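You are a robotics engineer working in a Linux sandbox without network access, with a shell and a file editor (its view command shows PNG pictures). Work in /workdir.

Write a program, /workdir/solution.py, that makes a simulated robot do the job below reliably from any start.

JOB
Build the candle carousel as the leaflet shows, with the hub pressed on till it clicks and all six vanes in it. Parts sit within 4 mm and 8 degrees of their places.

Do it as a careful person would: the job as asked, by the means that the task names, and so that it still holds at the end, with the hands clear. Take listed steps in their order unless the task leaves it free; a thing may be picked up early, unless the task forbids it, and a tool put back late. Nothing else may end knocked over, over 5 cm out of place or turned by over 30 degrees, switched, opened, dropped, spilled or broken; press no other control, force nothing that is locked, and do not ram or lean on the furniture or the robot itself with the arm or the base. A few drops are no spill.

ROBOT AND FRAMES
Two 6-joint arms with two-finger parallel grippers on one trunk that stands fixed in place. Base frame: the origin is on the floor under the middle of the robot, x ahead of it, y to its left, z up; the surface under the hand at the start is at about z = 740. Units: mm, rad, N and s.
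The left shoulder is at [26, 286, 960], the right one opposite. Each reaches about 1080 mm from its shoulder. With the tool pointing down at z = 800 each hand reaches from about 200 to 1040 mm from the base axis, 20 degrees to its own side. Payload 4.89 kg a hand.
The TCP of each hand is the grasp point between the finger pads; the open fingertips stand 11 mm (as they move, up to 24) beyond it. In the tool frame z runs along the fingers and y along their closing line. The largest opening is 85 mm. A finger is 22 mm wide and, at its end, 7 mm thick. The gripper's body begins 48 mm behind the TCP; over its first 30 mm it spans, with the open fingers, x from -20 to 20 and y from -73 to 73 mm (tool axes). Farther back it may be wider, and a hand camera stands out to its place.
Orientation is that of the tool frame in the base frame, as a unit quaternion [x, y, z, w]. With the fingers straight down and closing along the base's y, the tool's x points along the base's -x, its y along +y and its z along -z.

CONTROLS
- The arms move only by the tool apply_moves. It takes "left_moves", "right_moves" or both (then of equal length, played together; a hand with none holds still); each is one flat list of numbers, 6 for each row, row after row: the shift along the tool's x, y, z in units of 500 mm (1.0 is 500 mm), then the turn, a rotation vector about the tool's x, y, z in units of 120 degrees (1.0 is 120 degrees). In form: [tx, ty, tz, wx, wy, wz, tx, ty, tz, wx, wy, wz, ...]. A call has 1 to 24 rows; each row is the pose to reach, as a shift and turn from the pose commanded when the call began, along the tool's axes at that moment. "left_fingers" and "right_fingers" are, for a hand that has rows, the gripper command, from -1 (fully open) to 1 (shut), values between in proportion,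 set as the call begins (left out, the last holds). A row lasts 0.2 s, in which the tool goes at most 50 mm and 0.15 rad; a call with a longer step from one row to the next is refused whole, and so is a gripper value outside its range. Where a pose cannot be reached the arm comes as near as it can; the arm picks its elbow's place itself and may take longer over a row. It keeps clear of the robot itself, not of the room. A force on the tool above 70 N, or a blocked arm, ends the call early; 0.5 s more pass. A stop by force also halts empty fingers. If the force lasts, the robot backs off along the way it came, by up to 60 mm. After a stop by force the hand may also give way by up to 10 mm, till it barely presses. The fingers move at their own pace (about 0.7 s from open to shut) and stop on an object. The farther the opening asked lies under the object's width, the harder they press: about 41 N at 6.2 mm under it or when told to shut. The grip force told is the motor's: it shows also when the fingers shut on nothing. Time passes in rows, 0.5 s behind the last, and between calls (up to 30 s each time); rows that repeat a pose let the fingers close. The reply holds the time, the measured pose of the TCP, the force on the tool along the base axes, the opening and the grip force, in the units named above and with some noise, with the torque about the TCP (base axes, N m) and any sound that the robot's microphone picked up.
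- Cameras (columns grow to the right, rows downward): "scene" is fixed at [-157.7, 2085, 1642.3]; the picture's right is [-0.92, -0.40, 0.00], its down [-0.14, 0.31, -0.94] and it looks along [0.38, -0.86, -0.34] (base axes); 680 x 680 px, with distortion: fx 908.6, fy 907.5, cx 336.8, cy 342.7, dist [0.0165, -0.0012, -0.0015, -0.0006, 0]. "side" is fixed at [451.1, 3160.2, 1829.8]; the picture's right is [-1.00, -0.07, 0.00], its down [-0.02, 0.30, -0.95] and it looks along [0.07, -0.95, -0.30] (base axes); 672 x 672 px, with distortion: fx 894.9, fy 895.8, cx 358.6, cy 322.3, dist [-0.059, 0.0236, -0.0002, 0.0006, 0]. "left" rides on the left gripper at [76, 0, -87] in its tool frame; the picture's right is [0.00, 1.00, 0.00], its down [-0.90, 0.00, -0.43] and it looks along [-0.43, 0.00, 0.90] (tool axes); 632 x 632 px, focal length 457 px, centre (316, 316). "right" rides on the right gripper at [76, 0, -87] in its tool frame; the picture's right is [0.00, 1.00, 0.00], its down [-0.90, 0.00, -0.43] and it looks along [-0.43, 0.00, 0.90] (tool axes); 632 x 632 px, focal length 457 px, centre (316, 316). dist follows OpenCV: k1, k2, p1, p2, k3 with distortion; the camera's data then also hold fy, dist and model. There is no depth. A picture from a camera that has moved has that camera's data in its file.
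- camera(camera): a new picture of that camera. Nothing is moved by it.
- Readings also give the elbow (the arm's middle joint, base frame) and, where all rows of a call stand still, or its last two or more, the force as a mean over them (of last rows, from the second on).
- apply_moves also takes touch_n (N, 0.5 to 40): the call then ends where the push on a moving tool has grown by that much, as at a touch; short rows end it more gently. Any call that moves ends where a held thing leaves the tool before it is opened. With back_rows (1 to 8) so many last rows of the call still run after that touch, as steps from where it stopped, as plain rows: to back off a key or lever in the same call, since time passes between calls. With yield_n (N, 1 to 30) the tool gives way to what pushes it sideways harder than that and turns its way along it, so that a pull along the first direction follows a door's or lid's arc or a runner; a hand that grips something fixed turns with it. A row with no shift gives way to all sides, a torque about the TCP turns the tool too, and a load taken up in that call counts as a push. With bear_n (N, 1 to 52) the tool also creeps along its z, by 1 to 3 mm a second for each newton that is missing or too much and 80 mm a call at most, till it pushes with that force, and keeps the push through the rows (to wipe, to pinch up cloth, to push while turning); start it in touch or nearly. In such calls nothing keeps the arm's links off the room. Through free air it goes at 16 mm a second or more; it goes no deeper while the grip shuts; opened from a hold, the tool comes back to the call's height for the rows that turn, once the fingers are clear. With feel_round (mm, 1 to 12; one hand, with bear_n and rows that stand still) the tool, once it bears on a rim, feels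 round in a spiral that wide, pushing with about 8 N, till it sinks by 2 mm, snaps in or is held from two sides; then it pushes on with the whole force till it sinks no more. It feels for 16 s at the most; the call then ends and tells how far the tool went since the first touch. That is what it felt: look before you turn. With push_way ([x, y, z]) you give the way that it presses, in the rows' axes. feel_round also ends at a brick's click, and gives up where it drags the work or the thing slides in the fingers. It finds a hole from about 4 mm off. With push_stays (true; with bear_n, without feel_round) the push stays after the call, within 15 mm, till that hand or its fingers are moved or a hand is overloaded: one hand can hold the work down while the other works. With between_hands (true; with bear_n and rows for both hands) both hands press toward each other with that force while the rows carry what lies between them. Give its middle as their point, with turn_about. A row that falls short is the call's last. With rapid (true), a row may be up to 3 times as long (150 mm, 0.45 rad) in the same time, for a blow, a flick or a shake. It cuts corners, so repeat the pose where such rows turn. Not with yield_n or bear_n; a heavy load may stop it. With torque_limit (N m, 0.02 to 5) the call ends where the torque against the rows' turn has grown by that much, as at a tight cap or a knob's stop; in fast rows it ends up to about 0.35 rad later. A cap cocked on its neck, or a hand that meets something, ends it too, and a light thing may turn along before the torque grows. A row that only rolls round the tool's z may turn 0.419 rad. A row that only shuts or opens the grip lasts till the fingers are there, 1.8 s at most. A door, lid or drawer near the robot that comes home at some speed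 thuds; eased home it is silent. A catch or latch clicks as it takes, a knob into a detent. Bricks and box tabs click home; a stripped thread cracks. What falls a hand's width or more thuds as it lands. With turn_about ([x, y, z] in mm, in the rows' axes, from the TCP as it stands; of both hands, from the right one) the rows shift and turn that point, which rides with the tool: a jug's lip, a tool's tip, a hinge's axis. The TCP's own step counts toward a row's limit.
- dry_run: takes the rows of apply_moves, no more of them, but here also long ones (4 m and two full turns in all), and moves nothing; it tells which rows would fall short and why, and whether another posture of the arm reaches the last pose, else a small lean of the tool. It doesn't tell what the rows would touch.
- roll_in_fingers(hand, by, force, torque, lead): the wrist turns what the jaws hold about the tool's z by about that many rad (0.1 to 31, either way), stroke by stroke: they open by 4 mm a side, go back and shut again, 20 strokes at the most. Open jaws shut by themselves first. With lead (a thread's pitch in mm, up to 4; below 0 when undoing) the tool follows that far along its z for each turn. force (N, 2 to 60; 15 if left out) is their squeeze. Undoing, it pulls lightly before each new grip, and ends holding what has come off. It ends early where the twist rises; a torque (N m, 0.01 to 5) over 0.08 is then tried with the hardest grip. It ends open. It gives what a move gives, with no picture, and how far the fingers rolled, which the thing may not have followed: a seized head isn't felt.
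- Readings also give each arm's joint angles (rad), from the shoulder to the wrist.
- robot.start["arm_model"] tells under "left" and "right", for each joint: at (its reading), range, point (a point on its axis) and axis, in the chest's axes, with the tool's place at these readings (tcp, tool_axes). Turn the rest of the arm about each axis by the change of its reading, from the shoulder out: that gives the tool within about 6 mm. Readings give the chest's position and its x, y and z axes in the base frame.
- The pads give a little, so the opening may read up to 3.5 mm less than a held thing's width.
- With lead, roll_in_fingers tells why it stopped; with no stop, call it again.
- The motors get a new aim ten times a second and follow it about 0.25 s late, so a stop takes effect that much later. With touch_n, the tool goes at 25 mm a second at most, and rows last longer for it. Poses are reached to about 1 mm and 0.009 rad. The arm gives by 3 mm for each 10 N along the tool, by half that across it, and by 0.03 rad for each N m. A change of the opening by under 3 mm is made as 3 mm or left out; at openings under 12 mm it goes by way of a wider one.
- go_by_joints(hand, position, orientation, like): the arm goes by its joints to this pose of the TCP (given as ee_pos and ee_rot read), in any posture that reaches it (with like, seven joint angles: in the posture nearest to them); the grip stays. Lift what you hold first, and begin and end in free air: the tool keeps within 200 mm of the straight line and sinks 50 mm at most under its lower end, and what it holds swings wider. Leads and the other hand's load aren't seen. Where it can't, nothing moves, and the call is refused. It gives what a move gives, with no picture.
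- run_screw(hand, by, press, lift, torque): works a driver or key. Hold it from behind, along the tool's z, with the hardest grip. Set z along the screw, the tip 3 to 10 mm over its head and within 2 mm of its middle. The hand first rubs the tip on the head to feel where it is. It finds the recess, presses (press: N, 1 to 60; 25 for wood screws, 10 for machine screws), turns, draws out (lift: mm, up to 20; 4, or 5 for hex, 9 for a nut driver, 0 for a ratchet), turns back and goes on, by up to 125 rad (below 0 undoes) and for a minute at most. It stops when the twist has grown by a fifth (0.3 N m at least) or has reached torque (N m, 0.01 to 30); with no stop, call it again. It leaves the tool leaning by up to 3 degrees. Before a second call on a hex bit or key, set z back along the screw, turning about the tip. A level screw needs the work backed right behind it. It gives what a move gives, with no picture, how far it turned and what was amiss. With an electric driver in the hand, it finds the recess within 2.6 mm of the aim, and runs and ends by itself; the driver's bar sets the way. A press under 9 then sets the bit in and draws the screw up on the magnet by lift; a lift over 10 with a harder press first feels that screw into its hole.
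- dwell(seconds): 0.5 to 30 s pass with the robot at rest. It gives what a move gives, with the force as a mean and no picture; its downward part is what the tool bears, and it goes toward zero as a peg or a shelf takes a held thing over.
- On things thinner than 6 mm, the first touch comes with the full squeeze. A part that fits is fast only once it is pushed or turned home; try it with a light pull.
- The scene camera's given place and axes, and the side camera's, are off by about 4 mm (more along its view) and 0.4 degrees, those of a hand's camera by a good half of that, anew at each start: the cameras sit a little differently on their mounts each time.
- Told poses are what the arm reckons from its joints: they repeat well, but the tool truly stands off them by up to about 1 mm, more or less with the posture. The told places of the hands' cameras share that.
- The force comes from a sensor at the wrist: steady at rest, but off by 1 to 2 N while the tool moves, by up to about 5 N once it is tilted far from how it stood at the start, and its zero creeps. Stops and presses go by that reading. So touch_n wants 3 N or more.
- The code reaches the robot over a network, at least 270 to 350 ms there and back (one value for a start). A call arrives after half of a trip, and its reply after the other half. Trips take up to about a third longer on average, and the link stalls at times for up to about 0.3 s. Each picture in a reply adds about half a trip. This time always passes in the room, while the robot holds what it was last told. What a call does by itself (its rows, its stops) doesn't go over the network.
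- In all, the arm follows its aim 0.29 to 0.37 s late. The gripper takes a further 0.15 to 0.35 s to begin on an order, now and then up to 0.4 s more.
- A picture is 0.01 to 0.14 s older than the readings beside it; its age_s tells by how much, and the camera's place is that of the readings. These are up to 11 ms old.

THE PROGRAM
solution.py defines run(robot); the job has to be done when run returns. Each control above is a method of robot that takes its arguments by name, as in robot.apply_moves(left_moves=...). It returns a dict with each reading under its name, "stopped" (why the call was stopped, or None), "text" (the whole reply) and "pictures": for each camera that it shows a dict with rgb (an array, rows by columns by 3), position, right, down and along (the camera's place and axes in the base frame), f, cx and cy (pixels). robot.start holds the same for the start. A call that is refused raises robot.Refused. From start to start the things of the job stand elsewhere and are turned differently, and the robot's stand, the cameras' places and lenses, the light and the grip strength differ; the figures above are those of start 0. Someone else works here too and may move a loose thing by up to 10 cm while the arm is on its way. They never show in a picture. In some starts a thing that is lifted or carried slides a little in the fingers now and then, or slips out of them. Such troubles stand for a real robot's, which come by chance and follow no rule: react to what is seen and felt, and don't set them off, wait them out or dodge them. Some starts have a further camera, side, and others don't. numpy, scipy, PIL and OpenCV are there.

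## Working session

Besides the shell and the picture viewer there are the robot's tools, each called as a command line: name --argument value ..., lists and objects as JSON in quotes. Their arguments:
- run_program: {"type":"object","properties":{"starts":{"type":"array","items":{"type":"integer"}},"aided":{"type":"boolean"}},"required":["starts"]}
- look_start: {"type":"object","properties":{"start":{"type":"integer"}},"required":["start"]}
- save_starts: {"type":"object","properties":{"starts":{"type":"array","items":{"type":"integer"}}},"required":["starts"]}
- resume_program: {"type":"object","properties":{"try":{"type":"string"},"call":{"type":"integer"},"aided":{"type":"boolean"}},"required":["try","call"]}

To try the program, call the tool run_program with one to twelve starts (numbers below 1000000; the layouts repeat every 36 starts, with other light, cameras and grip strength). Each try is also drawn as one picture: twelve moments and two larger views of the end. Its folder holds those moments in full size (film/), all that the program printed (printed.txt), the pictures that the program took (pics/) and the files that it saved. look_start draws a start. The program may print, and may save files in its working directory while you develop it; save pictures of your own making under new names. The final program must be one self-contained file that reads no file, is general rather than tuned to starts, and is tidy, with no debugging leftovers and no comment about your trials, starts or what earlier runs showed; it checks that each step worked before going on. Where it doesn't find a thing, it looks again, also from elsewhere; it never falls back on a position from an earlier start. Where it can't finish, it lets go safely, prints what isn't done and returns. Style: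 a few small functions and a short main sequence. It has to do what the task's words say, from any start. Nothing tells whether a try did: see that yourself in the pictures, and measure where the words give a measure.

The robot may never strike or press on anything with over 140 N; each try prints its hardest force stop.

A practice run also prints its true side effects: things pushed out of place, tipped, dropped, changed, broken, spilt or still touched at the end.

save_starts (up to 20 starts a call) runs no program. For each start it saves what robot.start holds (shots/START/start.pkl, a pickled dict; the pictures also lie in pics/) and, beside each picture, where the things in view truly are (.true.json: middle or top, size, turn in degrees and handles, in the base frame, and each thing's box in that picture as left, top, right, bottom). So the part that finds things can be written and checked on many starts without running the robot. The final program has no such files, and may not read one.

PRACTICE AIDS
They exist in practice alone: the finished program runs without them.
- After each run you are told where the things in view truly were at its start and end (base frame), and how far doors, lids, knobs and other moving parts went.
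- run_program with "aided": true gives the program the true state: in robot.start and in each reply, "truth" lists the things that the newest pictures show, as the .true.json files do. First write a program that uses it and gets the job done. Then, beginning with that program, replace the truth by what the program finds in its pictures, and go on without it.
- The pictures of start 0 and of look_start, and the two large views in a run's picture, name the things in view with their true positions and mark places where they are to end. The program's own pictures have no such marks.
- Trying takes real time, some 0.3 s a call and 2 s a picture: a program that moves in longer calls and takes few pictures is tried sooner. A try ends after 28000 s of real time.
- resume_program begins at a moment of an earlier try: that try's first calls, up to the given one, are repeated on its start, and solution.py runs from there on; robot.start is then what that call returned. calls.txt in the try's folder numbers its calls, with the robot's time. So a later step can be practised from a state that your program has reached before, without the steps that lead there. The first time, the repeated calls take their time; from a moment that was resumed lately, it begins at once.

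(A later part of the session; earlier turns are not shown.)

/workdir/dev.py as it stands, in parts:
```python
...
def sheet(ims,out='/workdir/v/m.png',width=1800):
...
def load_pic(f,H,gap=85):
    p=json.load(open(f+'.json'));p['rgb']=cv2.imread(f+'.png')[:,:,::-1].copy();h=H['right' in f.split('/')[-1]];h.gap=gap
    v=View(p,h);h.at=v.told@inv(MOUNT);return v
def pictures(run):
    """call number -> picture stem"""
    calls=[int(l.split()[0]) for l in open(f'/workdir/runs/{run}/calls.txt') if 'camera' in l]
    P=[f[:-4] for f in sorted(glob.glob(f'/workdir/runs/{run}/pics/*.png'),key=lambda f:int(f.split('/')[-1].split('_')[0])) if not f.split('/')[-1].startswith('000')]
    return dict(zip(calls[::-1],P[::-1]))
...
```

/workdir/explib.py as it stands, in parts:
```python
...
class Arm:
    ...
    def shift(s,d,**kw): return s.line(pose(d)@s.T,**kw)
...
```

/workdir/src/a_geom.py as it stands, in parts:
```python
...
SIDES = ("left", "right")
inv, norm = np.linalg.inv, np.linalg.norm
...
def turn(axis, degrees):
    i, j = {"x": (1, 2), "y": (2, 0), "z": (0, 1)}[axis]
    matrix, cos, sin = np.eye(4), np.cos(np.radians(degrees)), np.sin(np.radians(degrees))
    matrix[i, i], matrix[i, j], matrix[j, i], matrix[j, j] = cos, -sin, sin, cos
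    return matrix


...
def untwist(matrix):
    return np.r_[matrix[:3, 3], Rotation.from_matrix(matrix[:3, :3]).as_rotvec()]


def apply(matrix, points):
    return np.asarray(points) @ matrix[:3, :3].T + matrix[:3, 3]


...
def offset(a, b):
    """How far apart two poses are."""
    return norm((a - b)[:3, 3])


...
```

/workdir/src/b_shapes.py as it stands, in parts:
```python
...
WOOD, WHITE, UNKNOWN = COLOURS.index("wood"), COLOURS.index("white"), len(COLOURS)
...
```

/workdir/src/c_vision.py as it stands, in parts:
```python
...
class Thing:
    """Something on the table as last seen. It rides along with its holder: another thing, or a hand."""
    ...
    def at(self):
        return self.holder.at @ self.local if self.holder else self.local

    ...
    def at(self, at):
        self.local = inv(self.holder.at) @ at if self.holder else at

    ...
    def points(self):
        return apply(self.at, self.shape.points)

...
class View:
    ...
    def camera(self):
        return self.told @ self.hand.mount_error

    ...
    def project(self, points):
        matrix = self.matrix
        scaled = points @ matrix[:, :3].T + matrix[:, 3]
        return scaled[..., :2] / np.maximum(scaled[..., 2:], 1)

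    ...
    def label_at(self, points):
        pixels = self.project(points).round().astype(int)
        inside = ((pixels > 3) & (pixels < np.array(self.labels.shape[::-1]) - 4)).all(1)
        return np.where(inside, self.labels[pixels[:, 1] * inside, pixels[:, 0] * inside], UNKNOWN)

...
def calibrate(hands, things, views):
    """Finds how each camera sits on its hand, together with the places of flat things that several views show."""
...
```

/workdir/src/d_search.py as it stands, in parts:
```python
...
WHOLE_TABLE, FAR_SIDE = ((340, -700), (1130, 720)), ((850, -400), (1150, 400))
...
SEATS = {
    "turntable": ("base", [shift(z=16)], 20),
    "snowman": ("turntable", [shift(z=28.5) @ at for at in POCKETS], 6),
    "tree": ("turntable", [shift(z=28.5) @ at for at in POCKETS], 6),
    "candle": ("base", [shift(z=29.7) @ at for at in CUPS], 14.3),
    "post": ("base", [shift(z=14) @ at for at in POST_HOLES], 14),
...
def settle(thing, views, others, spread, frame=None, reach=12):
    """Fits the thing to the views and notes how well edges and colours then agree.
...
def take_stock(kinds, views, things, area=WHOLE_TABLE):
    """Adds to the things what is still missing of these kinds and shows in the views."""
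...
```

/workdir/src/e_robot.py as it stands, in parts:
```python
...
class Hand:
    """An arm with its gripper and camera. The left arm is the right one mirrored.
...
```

run_program --starts '[1020,1021,1022,1023,1024,1025,1026,1027,1028,1029,1030,1031]'

```text
start 1020: the program ran to its end; ended at 970 s after 500 calls; force stops 0; side effects: none; picture: runs/031_start1020/film.png
truly, at the start (base frame, mm): carousel base middle [750.0, -10.0, 762.0], turned -90.0 degrees; carousel turntable middle [567.0, -202.0, 835.0], turned -92.0 degrees; wooden tree middle [705.0, -510.0, 772.0], turned -13.0 degrees; wooden tree middle [824.0, -496.0, 772.0], turned 88.0 degrees; wooden snowman middle [905.0, -44.0, 772.0], turned 113.0 degrees; turned post middle [780.0, -212.0, 819.0], turned -78.0 degrees; red candle middle [726.0, -224.0, 780.0], turned -78.0 degrees; turned post middle [792.0, -266.0, 819.0], turned -78.0 degrees; red candle middle [737.0, -277.0, 780.0], turned -78.0 degrees; turned post middle [803.0, -320.0, 819.0], turned -78.0 degrees; red candle middle [748.0, -331.0, 780.0], turned -78.0 degrees; turned post middle [815.0, -373.0, 819.0], turned -78.0 degrees; red candle middle [760.0, -385.0, 780.0], turned -78.0 degrees; cross yoke middle [827.0, 238.0, 746.0], turned 108.0 degrees; fan vane middle [580.0, 504.0, 751.0], turned 72.0 degrees; fan vane middle [608.0, 321.0, 765.0], turned -2.0 degrees
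truly, at the end (base frame, mm): carousel base middle [750.0, -10.0, 762.0], turned -90.0 degrees; carousel turntable middle [750.0, -10.0, 843.0], turned -90.0 degrees; wooden tree middle [715.0, -10.0, 816.0], turned 16.0 degrees; wooden tree middle [768.0, -40.0, 816.0], turned -152.0 degrees; wooden snowman middle [768.0, 21.0, 817.0], turned 55.0 degrees; turned post middle [693.0, -67.0, 825.0], turned -60.0 degrees; red candle middle [670.0, -10.0, 804.0], turned -16.0 degrees; turned post middle [694.0, 47.0, 825.0], turned -45.0 degrees; red candle middle [750.0, -90.0, 804.0], turned -63.0 degrees; turned post middle [807.0, -66.0, 825.0], turned -60.0 degrees; red candle middle [750.0, 70.0, 804.0], turned -106.0 degrees; turned post middle [806.0, 46.0, 825.0], turned -45.0 degrees; red candle middle [830.0, -10.0, 804.0], turned -105.0 degrees; cross yoke middle [750.0, -10.0, 889.0], turned 45.0 degrees; fan vane middle [816.0, -32.0, 932.0], turned -19.0 degrees; fan vane middle [764.0, -78.0, 932.0], turned -79.0 degrees
Trying again: the hub slipped out of the fingers
Trying again: the vane has to be moved into the open first
The carousel is built.

start 1021: the program ran to its end; ended at 1008 s after 519 calls; force stops 0; side effects: none; picture: runs/031_start1021/film.png
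truly, at the start (base frame, mm): carousel base middle [629.0, -50.0, 762.0], turned -96.0 degrees; carousel turntable middle [483.0, -317.0, 835.0], turned -22.0 degrees; wooden tree middle [774.0, -355.0, 772.0], turned 76.0 degrees; wooden tree middle [472.0, -470.0, 772.0], turned -134.0 degrees; wooden snowman middle [772.0, -2.0, 772.0], turned -159.0 degrees; turned post middle [676.0, -237.0, 819.0], turned -97.0 degrees; red candle middle [621.0, -230.0, 780.0], turned -97.0 degrees; turned post middle [669.0, -292.0, 819.0], turned -97.0 degrees; red candle middle [613.0, -285.0, 780.0], turned -97.0 degrees; turned post middle [662.0, -346.0, 819.0], turned -97.0 degrees; red candle middle [606.0, -339.0, 780.0], turned -97.0 degrees; turned post middle [655.0, -401.0, 819.0], turned -97.0 degrees; red candle middle [599.0, -394.0, 780.0], turned -97.0 degrees; cross yoke middle [705.0, 239.0, 746.0], turned -62.0 degrees; fan vane middle [544.0, 464.0, 751.0], turned -158.0 degrees; fan vane middle [524.0, 334.0, 765.0], turned 4.0 degrees
truly, at the end (base frame, mm): carousel base middle [629.0, -50.0, 762.0], turned -96.0 degrees; carousel turntable middle [630.0, -50.0, 843.0], turned 8.0 degrees; wooden tree middle [635.0, -85.0, 816.0], turned 115.0 degrees; wooden tree middle [597.0, -37.0, 816.0], turned -112.0 degrees; wooden snowman middle [658.0, -28.0, 817.0], turned -127.0 degrees; turned post middle [567.0, -100.0, 825.0], turned -82.0 degrees; red candle middle [550.0, -42.0, 804.0], turned -67.0 degrees; turned post middle [579.0, 12.0, 825.0], turned -66.0 degrees; red candle middle [621.0, -130.0, 804.0], turned -51.0 degrees; turned post middle [680.0, -112.0, 825.0], turned -82.0 degrees; red candle middle [638.0, 30.0, 804.0], turned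 -111.0 degrees; turned post middle [691.0, 0.0, 825.0], turned -65.0 degrees; red candle middle [709.0, -59.0, 804.0], turned -112.0 degrees; cross yoke middle [629.0, -50.0, 889.0], turned -141.0 degrees; fan vane middle [566.0, -24.0, 932.0], turned 158.0 degrees; fan vane middle [575.0, -92.0, 932.0], turned -142.0 degrees
Trying again: the fingers did not shut on the vane
Trying again: the vane sticks in its slot
The carousel is built.

start 1022: the program ran to its end; ended at 903 s after 464 calls; force stops 0; side effects: none; picture: runs/031_start1022/film.png
truly, at the start (base frame, mm): carousel base middle [690.0, 56.0, 762.0], turned -90.0 degrees; carousel turntable middle [487.0, -143.0, 835.0], turned -62.0 degrees; wooden tree middle [613.0, -179.0, 772.0], turned 172.0 degrees; wooden tree middle [618.0, -280.0, 772.0], turned 7.0 degrees; wooden snowman middle [516.0, -265.0, 772.0], turned -103.0 degrees; turned post middle [755.0, -145.0, 819.0], turned -96.0 degrees; red candle middle [699.0, -139.0, 780.0], turned -96.0 degrees; turned post middle [749.0, -200.0, 819.0], turned -96.0 degrees; red candle middle [693.0, -194.0, 780.0], turned -96.0 degrees; turned post middle [744.0, -254.0, 819.0], turned -96.0 degrees; red candle middle [688.0, -249.0, 780.0], turned -96.0 degrees; turned post middle [738.0, -309.0, 819.0], turned -96.0 degrees; red candle middle [682.0, -303.0, 780.0], turned -96.0 degrees; cross yoke middle [728.0, 299.0, 746.0], turned -10.0 degrees; fan vane middle [547.0, 422.0, 765.0], turned 0.0 degrees; fan vane middle [727.0, 494.0, 751.0], turned 32.0 degrees
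truly, at the end (base frame, mm): carousel base middle [690.0, 56.0, 762.0], turned -90.0 degrees; carousel turntable middle [690.0, 56.0, 843.0], turned -28.0 degrees; wooden tree middle [673.0, 25.0, 816.0], turned -159.0 degrees; wooden tree middle [671.0, 86.0, 816.0], turned 8.0 degrees; wooden snowman middle [726.0, 57.0, 817.0], turned -38.0 degrees; turned post middle [633.0, 0.0, 825.0], turned -74.0 degrees; red candle middle [610.0, 56.0, 804.0], turned -60.0 degrees; turned post middle [632.0, 112.0, 825.0], turned -76.0 degrees; red candle middle [690.0, -24.0, 804.0], turned -45.0 degrees; turned post middle [746.0, 0.0, 825.0], turned -75.0 degrees; red candle middle [690.0, 136.0, 804.0], turned -135.0 degrees; turned post middle [746.0, 113.0, 825.0], turned -60.0 degrees; red candle middle [769.0, 56.0, 804.0], turned -104.0 degrees; cross yoke middle [690.0, 56.0, 889.0], turned -44.0 degrees; fan vane middle [688.0, 125.0, 933.0], turned 92.0 degrees; fan vane middle [692.0, -13.0, 932.0], turned -88.0 degrees
The carousel is built.

start 1023: the program ran to its end; ended at 919 s after 468 calls; force stops 0; side effects: none; picture: runs/031_start1023/film.png
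truly, at the start (base frame, mm): carousel base middle [701.0, 24.0, 762.0], turned -97.0 degrees; carousel turntable middle [513.0, -47.0, 827.0], turned -100.0 degrees; wooden tree middle [558.0, -362.0, 772.0], turned 138.0 degrees; wooden tree middle [625.0, -417.0, 772.0], turned 89.0 degrees; wooden snowman middle [863.0, -115.0, 772.0], turned -127.0 degrees; turned post middle [750.0, -153.0, 819.0], turned -78.0 degrees; red candle middle [695.0, -164.0, 780.0], turned -78.0 degrees; turned post middle [761.0, -207.0, 819.0], turned -78.0 degrees; red candle middle [706.0, -218.0, 780.0], turned -78.0 degrees; turned post middle [772.0, -261.0, 819.0], turned -78.0 degrees; red candle middle [717.0, -272.0, 780.0], turned -78.0 degrees; turned post middle [783.0, -315.0, 819.0], turned -78.0 degrees; red candle middle [728.0, -326.0, 780.0], turned -78.0 degrees; cross yoke middle [744.0, 282.0, 746.0], turned -55.0 degrees; fan vane middle [586.0, 445.0, 765.0], turned -1.0 degrees; fan vane middle [579.0, 562.0, 751.0], turned 131.0 degrees
truly, at the end (base frame, mm): carousel base middle [700.0, 24.0, 762.0], turned -97.0 degrees; carousel turntable middle [701.0, 25.0, 843.0], turned -81.0 degrees; wooden tree middle [666.0, 19.0, 816.0], turned -171.0 degrees; wooden tree middle [723.0, -3.0, 816.0], turned -127.0 degrees; wooden snowman middle [714.0, 59.0, 817.0], turned -85.0 degrees; turned post middle [637.0, -25.0, 825.0], turned -68.0 degrees; red candle middle [621.0, 34.0, 804.0], turned -67.0 degrees; turned post middle [651.0, 88.0, 825.0], turned -53.0 degrees; red candle middle [691.0, -55.0, 804.0], turned -66.0 degrees; turned post middle [749.0, -39.0, 825.0], turned -52.0 degrees; red candle middle [710.0, 104.0, 804.0], turned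 -127.0 degrees; turned post middle [763.0, 74.0, 825.0], turned -52.0 degrees; red candle middle [780.0, 15.0, 804.0], turned -112.0 degrees; cross yoke middle [700.0, 25.0, 889.0], turned -142.0 degrees; fan vane middle [631.0, 29.0, 932.0], turned 176.0 degrees; fan vane middle [770.0, 20.0, 932.0], turned -4.0 degrees
The carousel is built.

start 1024: the program ran to its end; ended at 801 s after 436 calls; force stops 0; side effects: none; picture: runs/031_start1024/film.png
truly, at the start (base frame, mm): carousel base middle [619.0, -18.0, 762.0], turned -85.0 degrees; carousel turntable middle [434.0, -205.0, 820.0], turned 99.0 degrees; wooden tree middle [663.0, -455.0, 772.0], turned 144.0 degrees; wooden tree middle [873.0, -464.0, 772.0], turned -179.0 degrees; wooden snowman middle [770.0, -165.0, 772.0], turned -79.0 degrees; turned post middle [698.0, -208.0, 819.0], turned -107.0 degrees; red candle middle [645.0, -191.0, 780.0], turned -107.0 degrees; turned post middle [682.0, -260.0, 819.0], turned -107.0 degrees; red candle middle [628.0, -244.0, 780.0], turned -107.0 degrees; turned post middle [665.0, -313.0, 819.0], turned -107.0 degrees; red candle middle [612.0, -296.0, 780.0], turned -107.0 degrees; turned post middle [649.0, -365.0, 819.0], turned -107.0 degrees; red candle middle [596.0, -349.0, 780.0], turned -107.0 degrees; cross yoke middle [740.0, 245.0, 746.0], turned -85.0 degrees; fan vane middle [465.0, 510.0, 751.0], turned 61.0 degrees; fan vane middle [519.0, 349.0, 765.0], turned 0.0 degrees
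truly, at the end (base frame, mm): carousel base middle [619.0, -18.0, 762.0], turned -85.0 degrees; carousel turntable middle [619.0, -18.0, 843.0], turned 124.0 degrees; wooden tree middle [622.0, -54.0, 816.0], turned -139.0 degrees; wooden tree middle [587.0, -2.0, 816.0], turned -159.0 degrees; wooden snowman middle [649.0, 2.0, 817.0], turned -30.0 degrees; turned post middle [567.0, -79.0, 825.0], turned -100.0 degrees; red candle middle [539.0, -25.0, 804.0], turned -70.0 degrees; turned post middle [558.0, 33.0, 825.0], turned -71.0 degrees; red candle middle [626.0, -98.0, 804.0], turned -54.0 degrees; turned post middle [680.0, -70.0, 825.0], turned -88.0 degrees; red candle middle [612.0, 61.0, 804.0], turned -101.0 degrees; turned post middle [670.0, 42.0, 825.0], turned -87.0 degrees; red candle middle [698.0, -12.0, 804.0], turned -160.0 degrees; cross yoke middle [619.0, -18.0, 889.0], turned -130.0 degrees; fan vane middle [685.0, 5.0, 932.0], turned 19.0 degrees; fan vane middle [554.0, -41.0, 932.0], turned -161.0 degrees
The carousel is built.

start 1025: the program ran to its end; ended at 878 s after 469 calls; force stops 0; side effects: none; picture: runs/031_start1025/film.png
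truly, at the start (base frame, mm): carousel base middle [695.0, 13.0, 762.0], turned 3.0 degrees; carousel turntable middle [443.0, -78.0, 820.0], turned -13.0 degrees; wooden tree middle [559.0, -399.0, 772.0], turned -153.0 degrees; wooden tree middle [687.0, -397.0, 772.0], turned -50.0 degrees; wooden snowman middle [819.0, -357.0, 772.0], turned -158.0 degrees; turned post middle [652.0, -145.0, 819.0], turned -66.0 degrees; red candle middle [601.0, -167.0, 780.0], turned -66.0 degrees; turned post middle [674.0, -195.0, 819.0], turned -66.0 degrees; red candle middle [623.0, -218.0, 780.0], turned -66.0 degrees; turned post middle [697.0, -245.0, 819.0], turned -66.0 degrees; red candle middle [645.0, -268.0, 780.0], turned -66.0 degrees; turned post middle [719.0, -296.0, 819.0], turned -66.0 degrees; red candle middle [668.0, -318.0, 780.0], turned -66.0 degrees; cross yoke middle [676.0, 291.0, 746.0], turned -45.0 degrees; fan vane middle [447.0, 494.0, 751.0], turned 31.0 degrees; fan vane middle [570.0, 542.0, 751.0], turned 94.0 degrees
truly, at the end (base frame, mm): carousel base middle [695.0, 13.0, 762.0], turned 3.0 degrees; carousel turntable middle [695.0, 13.0, 843.0], turned 3.0 degrees; wooden tree middle [664.0, 29.0, 816.0], turned -118.0 degrees; wooden tree middle [697.0, -22.0, 816.0], turned 58.0 degrees; wooden snowman middle [725.0, 32.0, 816.0], turned -138.0 degrees; turned post middle [641.0, -47.0, 825.0], turned -57.0 degrees; red candle middle [615.0, 8.0, 804.0], turned -72.0 degrees; turned post middle [635.0, 66.0, 825.0], turned -43.0 degrees; red candle middle [699.0, -67.0, 804.0], turned 34.0 degrees; turned post middle [754.0, -40.0, 825.0], turned -57.0 degrees; red candle middle [690.0, 93.0, 804.0], turned -87.0 degrees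; turned post middle [748.0, 73.0, 825.0], turned -41.0 degrees; red candle middle [775.0, 17.0, 804.0], turned -162.0 degrees; cross yoke middle [695.0, 12.0, 889.0], turned -42.0 degrees; fan vane middle [764.0, 17.0, 932.0], turned 3.0 degrees; fan vane middle [726.0, 75.0, 932.0], turned 63.0 degrees
Trying again: the fingers did not shut on the yoke
The carousel is built.

start 1026: the program ran to its end; ended at 818 s after 437 calls; force stops 0; side effects: none; picture: runs/031_start1026/film.png
truly, at the start (base frame, mm): carousel base middle [676.0, -25.0, 762.0], turned -93.0 degrees; carousel turntable middle [498.0, -239.0, 835.0], turned -109.0 degrees; wooden tree middle [526.0, -454.0, 772.0], turned -27.0 degrees; wooden tree middle [543.0, -360.0, 772.0], turned 15.0 degrees; wooden snowman middle [741.0, -501.0, 772.0], turned 83.0 degrees; turned post middle [763.0, -215.0, 819.0], turned -77.0 degrees; red candle middle [708.0, -227.0, 780.0], turned -77.0 degrees; turned post middle [775.0, -268.0, 819.0], turned -77.0 degrees; red candle middle [720.0, -280.0, 780.0], turned -77.0 degrees; turned post middle [787.0, -322.0, 819.0], turned -77.0 degrees; red candle middle [732.0, -334.0, 780.0], turned -77.0 degrees; turned post middle [799.0, -375.0, 819.0], turned -77.0 degrees; red candle middle [744.0, -388.0, 780.0], turned -77.0 degrees; cross yoke middle [695.0, 230.0, 746.0], turned -45.0 degrees; fan vane middle [503.0, 395.0, 765.0], turned 1.0 degrees; fan vane middle [504.0, 349.0, 765.0], turned 1.0 degrees
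truly, at the end (base frame, mm): carousel base middle [676.0, -25.0, 762.0], turned -93.0 degrees; carousel turntable middle [676.0, -25.0, 843.0], turned -93.0 degrees; wooden tree middle [692.0, -57.0, 816.0], turned 88.0 degrees; wooden tree middle [640.0, -24.0, 816.0], turned 29.0 degrees; wooden snowman middle [696.0, 5.0, 817.0], turned 177.0 degrees; turned post middle [617.0, -79.0, 825.0], turned -49.0 degrees; red candle middle [596.0, -21.0, 804.0], turned -18.0 degrees; turned post middle [623.0, 34.0, 825.0], turned -50.0 degrees; red candle middle [672.0, -105.0, 804.0], turned -64.0 degrees; turned post middle [730.0, -84.0, 825.0], turned -65.0 degrees; red candle middle [681.0, 55.0, 804.0], turned -109.0 degrees; turned post middle [736.0, 28.0, 825.0], turned -48.0 degrees; red candle middle [756.0, -30.0, 804.0], turned -108.0 degrees; cross yoke middle [677.0, -25.0, 889.0], turned -48.0 degrees; fan vane middle [662.0, 43.0, 932.0], turned 102.0 degrees; fan vane middle [691.0, -93.0, 932.0], turned -78.0 degrees
The carousel is built.

start 1027: the program ran to its end; ended at 827 s after 427 calls; force stops 0; side effects: none; picture: runs/031_start1027/film.png
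truly, at the start (base frame, mm): carousel base middle [800.0, 40.0, 762.0], turned -90.0 degrees; carousel turntable middle [681.0, -469.0, 827.0], turned -101.0 degrees; wooden tree middle [615.0, -265.0, 772.0], turned 14.0 degrees; wooden tree middle [948.0, -188.0, 772.0], turned 97.0 degrees; wooden snowman middle [950.0, -84.0, 772.0], turned -143.0 degrees; turned post middle [865.0, -194.0, 819.0], turned -89.0 degrees; red candle middle [809.0, -194.0, 780.0], turned -89.0 degrees; turned post middle [866.0, -249.0, 819.0], turned -89.0 degrees; red candle middle [810.0, -249.0, 780.0], turned -89.0 degrees; turned post middle [866.0, -304.0, 819.0], turned -89.0 degrees; red candle middle [810.0, -304.0, 780.0], turned -89.0 degrees; turned post middle [867.0, -359.0, 819.0], turned -89.0 degrees; red candle middle [811.0, -359.0, 780.0], turned -89.0 degrees; cross yoke middle [845.0, 280.0, 746.0], turned -45.0 degrees; fan vane middle [666.0, 499.0, 751.0], turned 14.0 degrees; fan vane middle [695.0, 366.0, 765.0], turned -6.0 degrees
truly, at the end (base frame, mm): carousel base middle [800.0, 40.0, 762.0], turned -90.0 degrees; carousel turntable middle [800.0, 40.0, 843.0], turned -70.0 degrees; wooden tree middle [767.0, 29.0, 816.0], turned 21.0 degrees; wooden tree middle [828.0, 17.0, 816.0], turned -137.0 degrees; wooden snowman middle [807.0, 75.0, 817.0], turned 152.0 degrees; turned post middle [744.0, -17.0, 826.0], turned -76.0 degrees; red candle middle [720.0, 40.0, 804.0], turned -29.0 degrees; turned post middle [744.0, 96.0, 825.0], turned -61.0 degrees; red candle middle [800.0, -40.0, 804.0], turned -76.0 degrees; turned post middle [856.0, -17.0, 825.0], turned -62.0 degrees; red candle middle [800.0, 120.0, 804.0], turned -135.0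 degrees; turned post middle [857.0, 96.0, 825.0], turned -62.0 degrees; cross yoke middle [800.0, 39.0, 889.0], turned -45.0 degrees; fan vane middle [732.0, 53.0, 932.0], turned 170.0 degrees; fan vane middle [824.0, -25.0, 932.0], turned -70.0 degrees; fan vane middle [868.0, 28.0, 932.0], turned -10.0 degrees
The carousel is built.

start 1028: the program ran to its end; ended at 941 s after 473 calls; force stops 0; side effects: none; picture: runs/031_start1028/film.png
truly, at the start (base frame, mm): carousel base middle [845.0, -1.0, 762.0], turned -72.0 degrees; carousel turntable middle [565.0, -245.0, 819.0], turned 143.0 degrees; wooden tree middle [967.0, -456.0, 772.0], turned -73.0 degrees; wooden tree middle [669.0, -367.0, 772.0], turned -2.0 degrees; wooden snowman middle [891.0, -163.0, 772.0], turned 9.0 degrees; turned post middle [803.0, -212.0, 819.0], turned -93.0 degrees; red candle middle [747.0, -209.0, 780.0], turned -93.0 degrees; turned post middle [800.0, -267.0, 819.0], turned -93.0 degrees; red candle middle [744.0, -264.0, 780.0], turned -93.0 degrees; turned post middle [797.0, -322.0, 819.0], turned -93.0 degrees; red candle middle [741.0, -319.0, 780.0], turned -93.0 degrees; turned post middle [795.0, -377.0, 819.0], turned -93.0 degrees; red candle middle [739.0, -374.0, 780.0], turned -93.0 degrees; cross yoke middle [869.0, 289.0, 746.0], turned 97.0 degrees; fan vane middle [669.0, 395.0, 765.0], turned 0.0 degrees; fan vane middle [669.0, 349.0, 765.0], turned 0.0 degrees
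truly, at the end (base frame, mm): carousel base middle [807.0, -17.0, 762.0], turned -70.0 degrees; carousel turntable middle [807.0, -18.0, 843.0], turned -172.0 degrees; wooden tree middle [840.0, -31.0, 816.0], turned 71.0 degrees; wooden tree middle [779.0, -40.0, 816.0], turned 39.0 degrees; wooden snowman middle [802.0, 18.0, 817.0], turned 95.0 degrees; turned post middle [774.0, -90.0, 825.0], turned -86.0 degrees; red candle middle [732.0, -44.0, 804.0], turned -24.0 degrees; turned post middle [735.0, 17.0, 825.0], turned -72.0 degrees; red candle middle [834.0, -93.0, 804.0], turned -56.0 degrees; turned post middle [880.0, -51.0, 825.0], turned -72.0 degrees; red candle middle [780.0, 58.0, 804.0], turned -102.0 degrees; turned post middle [842.0, 55.0, 825.0], turned -56.0 degrees; red candle middle [882.0, 10.0, 804.0], turned -23.0 degrees; cross yoke middle [808.0, -17.0, 889.0], turned 65.0 degrees; fan vane middle [816.0, 51.0, 932.0], turned 83.0 degrees; fan vane middle [871.0, 9.0, 933.0], turned 23.0 degrees
The carousel is built.

start 1029: the program ran to its end; ended at 835 s after 435 calls; force stops 0; side effects: none; picture: runs/031_start1029/film.png
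truly, at the start (base frame, mm): carousel base middle [758.0, -126.0, 762.0], turned -88.0 degrees; carousel turntable middle [533.0, -306.0, 820.0], turned -15.0 degrees; wooden tree middle [696.0, -550.0, 772.0], turned 82.0 degrees; wooden tree middle [881.0, -419.0, 772.0], turned -21.0 degrees; wooden snowman middle [837.0, -348.0, 772.0], turned -11.0 degrees; turned post middle [755.0, -298.0, 819.0], turned -93.0 degrees; red candle middle [699.0, -295.0, 780.0], turned -93.0 degrees; turned post middle [752.0, -353.0, 819.0], turned -93.0 degrees; red candle middle [696.0, -350.0, 780.0], turned -93.0 degrees; turned post middle [750.0, -408.0, 819.0], turned -93.0 degrees; red candle middle [694.0, -405.0, 780.0], turned -93.0 degrees; turned post middle [747.0, -463.0, 819.0], turned -93.0 degrees; red candle middle [691.0, -460.0, 780.0], turned -93.0 degrees; cross yoke middle [801.0, 114.0, 746.0], turned 84.0 degrees; fan vane middle [732.0, 294.0, 751.0], turned 66.0 degrees; fan vane middle [606.0, 442.0, 751.0], turned 85.0 degrees
truly, at the end (base frame, mm): carousel base middle [758.0, -126.0, 762.0], turned -88.0 degrees; carousel turntable middle [758.0, -126.0, 843.0], turned 3.0 degrees; wooden tree middle [727.0, -110.0, 816.0], turned 102.0 degrees; wooden tree middle [760.0, -161.0, 816.0], turned 88.0 degrees; wooden snowman middle [789.0, -107.0, 816.0], turned -24.0 degrees; turned post middle [704.0, -184.0, 825.0], turned -88.0 degrees; red candle middle [678.0, -128.0, 804.0], turned -28.0 degrees; turned post middle [700.0, -71.0, 825.0], turned -76.0 degrees; red candle middle [761.0, -206.0, 804.0], turned -28.0 degrees; turned post middle [817.0, -181.0, 825.0], turned -74.0 degrees; red candle middle [755.0, -46.0, 804.0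], turned -89.0 degrees; turned post middle [813.0, -67.0, 825.0], turned -58.0 degrees; red candle middle [838.0, -123.0, 804.0], turned -163.0 degrees; cross yoke middle [759.0, -126.0, 889.0], turned 47.0 degrees; fan vane middle [824.0, -105.0, 932.0], turned 18.0 degrees; fan vane middle [744.0, -194.0, 932.0], turned -102.0 degrees
The carousel is built.

start 1030: the program ran to its end; ended at 923 s after 536 calls; force stops 0; side effects: none; picture: runs/031_start1030/film.png
truly, at the start (base frame, mm): carousel base middle [743.0, 16.0, 762.0], turned -86.0 degrees; carousel turntable middle [545.0, -22.0, 827.0], turned -8.0 degrees; wooden tree middle [513.0, -288.0, 772.0], turned 87.0 degrees; wooden tree middle [623.0, -272.0, 772.0], turned -69.0 degrees; wooden snowman middle [499.0, -215.0, 772.0], turned -168.0 degrees; turned post middle [808.0, -152.0, 819.0], turned -77.0 degrees; red candle middle [753.0, -164.0, 780.0], turned -77.0 degrees; turned post middle [821.0, -205.0, 819.0], turned -77.0 degrees; red candle middle [766.0, -218.0, 780.0], turned -77.0 degrees; turned post middle [833.0, -259.0, 819.0], turned -77.0 degrees; red candle middle [779.0, -272.0, 780.0], turned -77.0 degrees; turned post middle [846.0, -312.0, 819.0], turned -77.0 degrees; red candle middle [791.0, -325.0, 780.0], turned -77.0 degrees; cross yoke middle [755.0, 291.0, 746.0], turned -27.0 degrees; fan vane middle [535.0, 532.0, 751.0], turned -146.0 degrees; fan vane middle [569.0, 399.0, 765.0], turned 0.0 degrees
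truly, at the end (base frame, mm): carousel base middle [743.0, 16.0, 762.0], turned -86.0 degrees; carousel turntable middle [743.0, 17.0, 843.0], turned -12.0 degrees; wooden tree middle [736.0, -18.0, 816.0], turned 153.0 degrees; wooden tree middle [716.0, 41.0, 816.0], turned -48.0 degrees; wooden snowman middle [777.0, 28.0, 817.0], turned -146.0 degrees; turned post middle [690.0, -45.0, 825.0], turned -71.0 degrees; red candle middle [663.0, 10.0, 804.0], turned -26.0 degrees; turned post middle [682.0, 68.0, 825.0], turned -44.0 degrees; red candle middle [749.0, -63.0, 804.0], turned 5.0 degrees; turned post middle [803.0, -36.0, 825.0], turned -57.0 degrees; red candle middle [737.0, 97.0, 804.0], turned -86.0 degrees; turned post middle [795.0, 77.0, 825.0], turned -54.0 degrees; red candle middle [823.0, 22.0, 804.0], turned -161.0 degrees; cross yoke middle [743.0, 16.0, 889.0], turned -41.0 degrees; fan vane middle [675.0, 30.0, 932.0], turned 169.0 degrees; fan vane middle [720.0, 82.0, 932.0], turned 109.0 degrees
Trying again: the yoke is not where it was
The carousel is built.

start 1031: the program ran to its end; ended at 859 s after 472 calls; force stops 0; side effects: none; picture: runs/031_start1031/film.png
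truly, at the start (base frame, mm): carousel base middle [800.0, -60.0, 762.0], turned -90.0 degrees; carousel turntable middle [607.0, -148.0, 827.0], turned -66.0 degrees; wooden tree middle [716.0, -513.0, 772.0], turned -120.0 degrees; wooden tree middle [957.0, -126.0, 772.0], turned -131.0 degrees; wooden snowman middle [588.0, -272.0, 772.0], turned 36.0 degrees; turned post middle [854.0, -308.0, 819.0], turned -92.0 degrees; red candle middle [798.0, -306.0, 780.0], turned -92.0 degrees; turned post middle [852.0, -363.0, 819.0], turned -92.0 degrees; red candle middle [796.0, -361.0, 780.0], turned -92.0 degrees; turned post middle [851.0, -418.0, 819.0], turned -92.0 degrees; red candle middle [795.0, -416.0, 780.0], turned -92.0 degrees; turned post middle [849.0, -473.0, 819.0], turned -92.0 degrees; red candle middle [793.0, -471.0, 780.0], turned -92.0 degrees; cross yoke middle [853.0, 182.0, 746.0], turned -31.0 degrees; fan vane middle [665.0, 460.0, 751.0], turned 44.0 degrees; fan vane middle [669.0, 299.0, 765.0], turned 0.0 degrees
truly, at the end (base frame, mm): carousel base middle [800.0, -60.0, 762.0], turned -90.0 degrees; carousel turntable middle [800.0, -60.0, 843.0], turned -60.0 degrees; wooden tree middle [770.0, -77.0, 816.0], turned -75.0 degrees; wooden tree middle [800.0, -24.0, 816.0], turned 140.0 degrees; wooden snowman middle [831.0, -78.0, 817.0], turned 25.0 degrees; turned post middle [743.0, -117.0, 825.0], turned -77.0 degrees; red candle middle [720.0, -60.0, 804.0], turned -30.0 degrees; turned post middle [743.0, -3.0, 825.0], turned -76.0 degrees; red candle middle [800.0, -140.0, 804.0], turned -75.0 degrees; turned post middle [856.0, -116.0, 825.0], turned -61.0 degrees; red candle middle [800.0, 20.0, 804.0], turned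 -150.0 degrees; turned post middle [857.0, -3.0, 825.0], turned -60.0 degrees; red candle middle [880.0, -60.0, 804.0], turned -105.0 degrees; cross yoke middle [800.0, -60.0, 889.0], turned -45.0 degrees; fan vane middle [800.0, -129.0, 933.0], turned -90.0 degrees; fan vane middle [860.0, -25.0, 932.0], turned 30.0 degrees
The carousel is built.
```

```bash
cd /workdir && ls runs/031_start1020/pics | wc -l && export OMP_NUM_THREADS=1 OPENBLAS_NUM_THREADS=1 && timeout 560 python3 endcheck.py 031
```

```text
394
031_start1020 hub z 916.9 (home 914) vanes: worst 6.2 mm 2.5 deg, least match 0.62 | The carousel is built.
031_start1021 hub z 914.3 (home 914) vanes: worst 1.9 mm 2.6 deg, least match 0.59 | The carousel is built.
031_start1022 hub z 913.2 (home 914) vanes: worst 7.6 mm 6.5 deg, least match 0.58 | The carousel is built.
031_start1023 hub z 916.8 (home 914) vanes: worst 7.8 mm 15.8 deg, least match 0.05 | The carousel is built.
031_start1024 hub z 913.6 (home 914) vanes: worst 5.4 mm 10.2 deg, least match 0.08 | The carousel is built.
031_start1025 hub z 913.7 (home 914) vanes: worst 2.0 mm 2.9 deg, least match 0.59 | The carousel is built.
031_start1026 hub z 909.7 (home 914) vanes: worst 11.0 mm 7.1 deg, least match 0.04 | The carousel is built.
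031_start1027 hub z 914.4 (home 914) vanes: worst 9.1 mm 7.9 deg, least match 0.10 | The carousel is built.
031_start1028 hub z 914.8 (home 914) vanes: worst 3.0 mm 4.9 deg, least match 0.46 | The carousel is built.
031_start1029 hub z 911.2 (home 914) vanes: worst 10.0 mm 9.7 deg, least match 0.06 | The carousel is built.
031_start1030 hub z 914.5 (home 914) vanes: worst 2.1 mm 2.5 deg, least match 0.61 | The carousel is built.
031_start1031 hub z 916.8 (home 914) vanes: worst 7.7 mm 9.0 deg, least match 0.05 | The carousel is built.
```

View /workdir/v/end031.png

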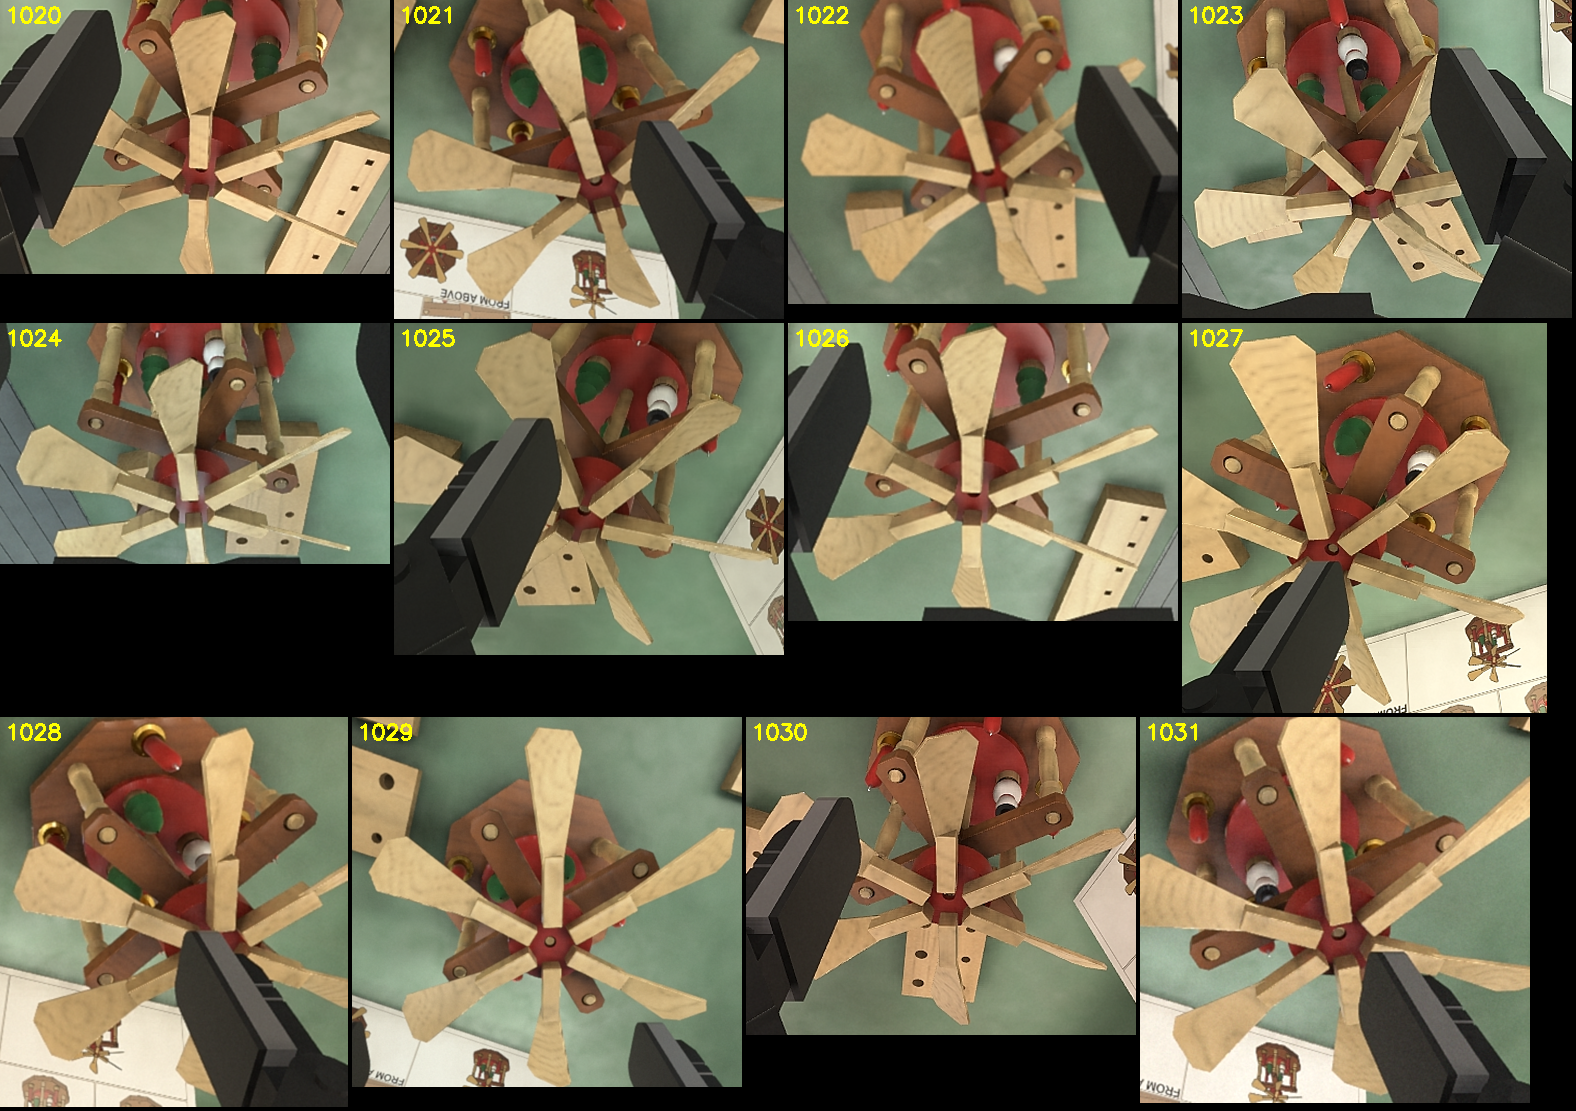

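```bash
cd /workdir && cat > endcheck.py <<'EOF'
"""endcheck.py NNN 'start:x,y,vaneyaw ...': measures hub and six vanes in each try's last survey against the true axis."""
from dev import *
import sys,os
ims=[]
for item in sys.argv[2].split():
    s,v=item.split(':');x,y,yaw=map(float,v.split(','));run=f'{sys.argv[1]}_start{s}';P=[f for c,f in sorted(pictures(run).items())]
    H=[Hand(n) for n in SIDES];first=[load_pic(f,H) for f in P[:12]];V=[load_pic(f,H) for f in P[-12:]]
    T=[];take_stock(['leaflet'],first,T,FAR_SIDE);take_stock(['base','rack','tray','yoke'],first,T);calibrate(H,T[1:],first)
    home=shift(x,y,914)@turn('z',yaw);h=Thing('hub',home);vs=[Thing('vane',home@a) for a in SEATS['vane'][1]]
    for v in vs: settle(v,V,[h]+[u for u in vs if u is not v],(3,3,3,5,5,6))
    settle(h,V,vs,(3,3,3,2,2,2))
    E=np.array([np.r_[norm(v.centre-apply(home@a,v.shape.centre)),np.degrees(norm(untwist(inv(home@a)@v.at)[3:])),v.match] for v,a in zip(vs,SEATS['vane'][1])])
    print(run,f'hub off {offset(h.at,home):.1f} mm (dz {h.at[2,3]-914:+.1f}, match {h.match:.2f}); vanes mm',E[:,0].round(1),'deg',E[:,1].round(1),f'least match {E[:,2].min():.2f}',flush=True)
    pts=np.vstack([t.points[::10] for t in vs+[h]]);tips=np.array([t.centre for t in vs])
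    v=max(V,key=lambda v:np.min([(v.label_at(t.points[::5])!=UNKNOWN).mean() for t in vs])-norm(v.camera[:3,3]-h.centre)/2000)
    p=v.project(pts);lo=np.clip(p.min(0)-15,0,631).astype(int);hi=np.clip(p.max(0)+15,0,631).astype(int)
    im=v.rgb[lo[1]:hi[1],lo[0]:hi[0]];z=390/max(im.shape[:2]);im=cv2.resize(im,None,fx=z,fy=z,interpolation=cv2.INTER_CUBIC)
    cv2.putText(im,s,(5,22),0,0.7,(255,255,0),2);ims.append(im)
sheet(ims,f'/workdir/v/end{sys.argv[1]}.png',1600)
EOF
export OMP_NUM_THREADS=1 OPENBLAS_NUM_THREADS=1; timeout 560 python3 endcheck.py 031 "1020:750,-10,-19 1021:630,-50,158 1022:690,56,92 1023:701,25,176 1024:619,-18,19 1025:695,13,3 1026:676,-25,102 1027:800,40,170 1028:807,-18,83 1029:758,-126,18 1030:743,17,169 1031:800,-60,-90"
```

```text
031_start1020 hub off 0.7 mm (dz +0.1, match 0.66); vanes mm [1.7 1.8 1.9 1.1 1.9 1.3] deg [2.7 2.2 2.6 1.3 2.6 2.4] least match 0.59
031_start1021 hub off 1.1 mm (dz +0.3, match 0.67); vanes mm [1.8 1.5 2.  2.1 1.6 1.8] deg [2.5 2.1 2.3 1.9 2.3 2.6] least match 0.59
031_start1022 hub off 0.4 mm (dz +0.1, match 0.57); vanes mm [0.9 1.5 1.8 1.6 1.7 2.4] deg [1.7 2.4 3.1 2.1 2.4 2.8] least match 0.59
031_start1023 hub off 0.9 mm (dz +0.1, match 0.75); vanes mm [1.5 1.8 1.5 1.9 1.3 1.5] deg [2.5 2.4 2.7 2.2 1.2 2.4] least match 0.63
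031_start1024 hub off 2.0 mm (dz +0.0, match 0.57); vanes mm [2.  1.9 1.6 2.9 3.2 2.2] deg [2.1 2.3 1.7 1.7 2.6 3. ] least match 0.56
031_start1025 hub off 0.7 mm (dz -0.1, match 0.73); vanes mm [2.1 2.4 1.9 1.5 1.8 2.1] deg [2.6 2.9 2.7 1.6 2.3 2.4] least match 0.60
031_start1026 hub off 0.9 mm (dz +0.0, match 0.57); vanes mm [2.5 2.  2.5 1.7 2.8 1.6] deg [2.5 2.4 2.4 2.6 2.3 2.3] least match 0.54
031_start1027 hub off 1.2 mm (dz +0.1, match 0.75); vanes mm [1.9 2.3 2.1 2.3 2.4 2.6] deg [2.7 2.3 2.4 2.6 2.6 2.6] least match 0.53
031_start1028 hub off 1.6 mm (dz -0.0, match 0.71); vanes mm [3.  2.3 2.4 2.3 2.4 2.3] deg [5.8 2.2 2.4 3.6 4.9 2.1] least match 0.47
031_start1029 hub off 0.9 mm (dz +0.5, match 0.55); vanes mm [1.3 2.2 1.2 1.5 1.6 1.6] deg [2.5 2.2 1.7 2.5 2.8 2.6] least match 0.62
031_start1030 hub off 1.4 mm (dz +0.3, match 0.70); vanes mm [1.7 1.1 1.7 2.3 1.5 1.9] deg [2.4 1.6 1.4 2.5 1.7 2.2] least match 0.61
031_start1031 hub off 1.2 mm (dz -0.1, match 0.64); vanes mm [1.6 2.8 2.3 1.7 1.6 1.6] deg [2.1 3.2 2.5 2.5 2.4 2.4] least match 0.55
```

View /workdir/v/end031.png

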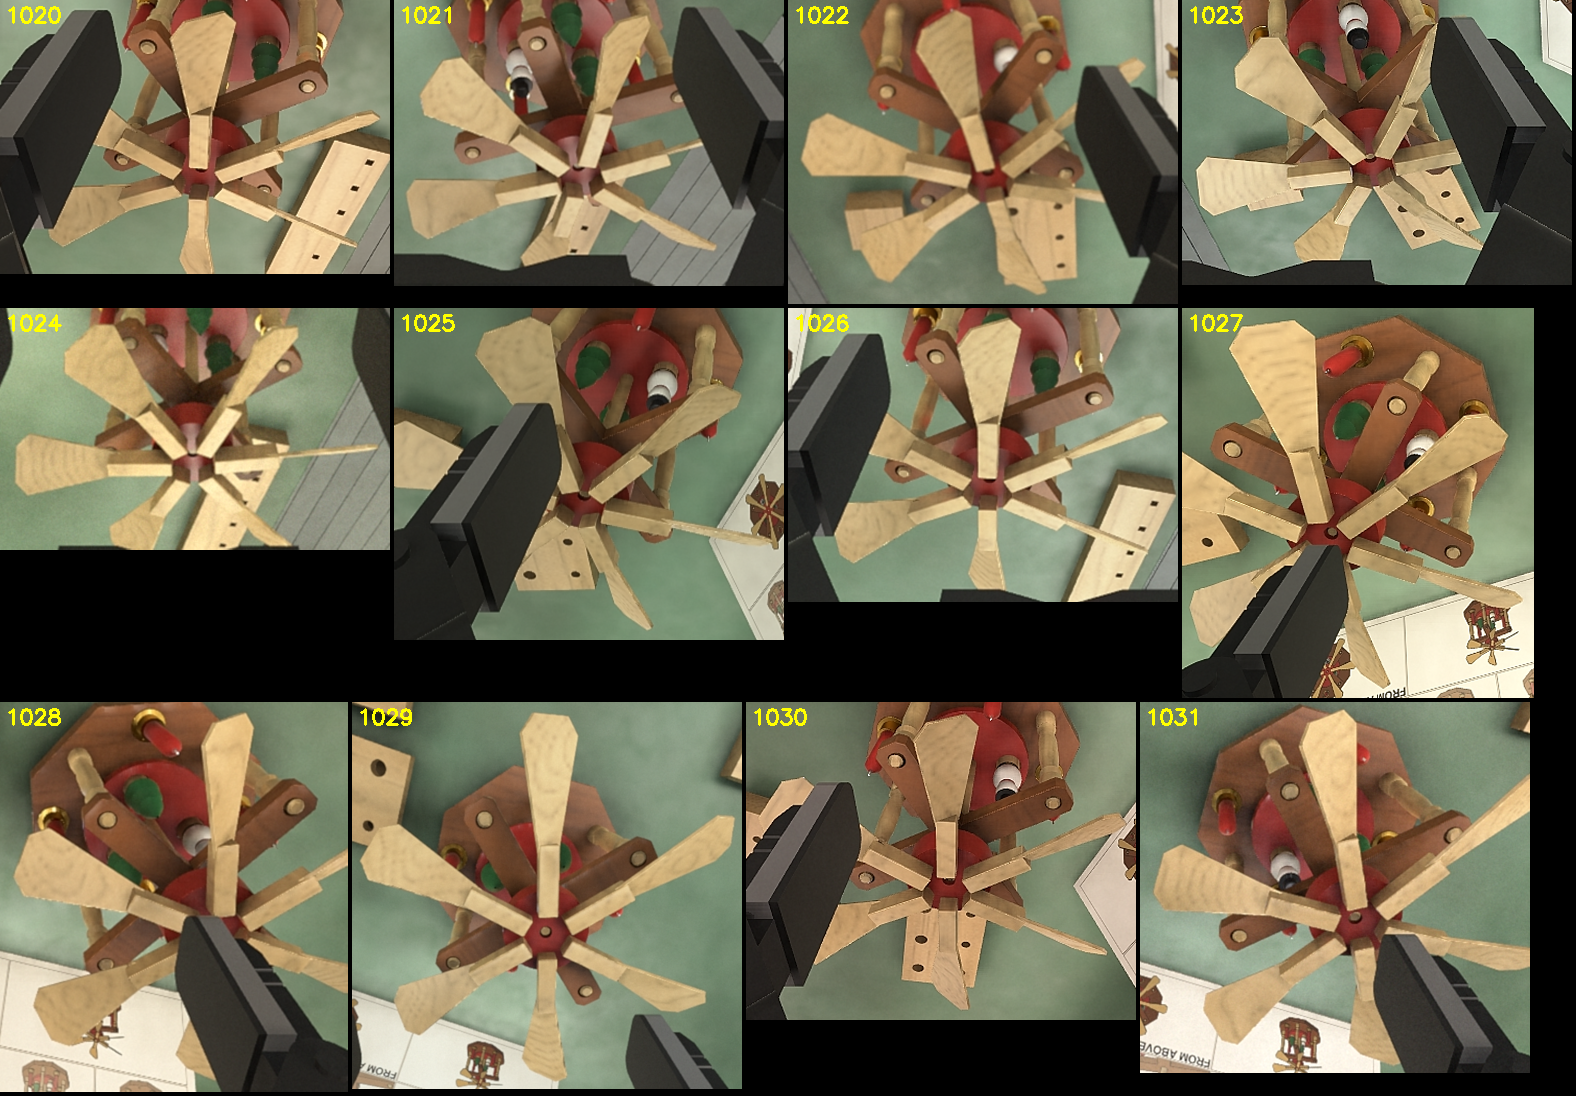

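```bash
cd /workdir; python3 - <<'EOF'
import re
for s in (1021,1025,1030,1020):
    L=[l.split() for l in open(f'/workdir/runs/031_start{s}/calls.txt')]
    k=''.join('c' if l[3]=='camera' else 'm' if l[3]=='apply_moves' else 'd' for l in L)
    print(s,[ (m.start()+1,L[m.start()][1]) for m in re.finditer(r'(m+cc){6}',k)])
EOF
```

```text
1021 [(1, '1.4'), (323, '614.6'), (411, '797.2'), (499, '971.9')]
1025 [(1, '1.4'), (243, '449.9'), (449, '845.6')]
1030 [(1, '1.6'), (319, '519.1'), (516, '890.7')]
1020 [(1, '1.4'), (263, '492.5'), (420, '823.1'), (480, '933.7')]
```

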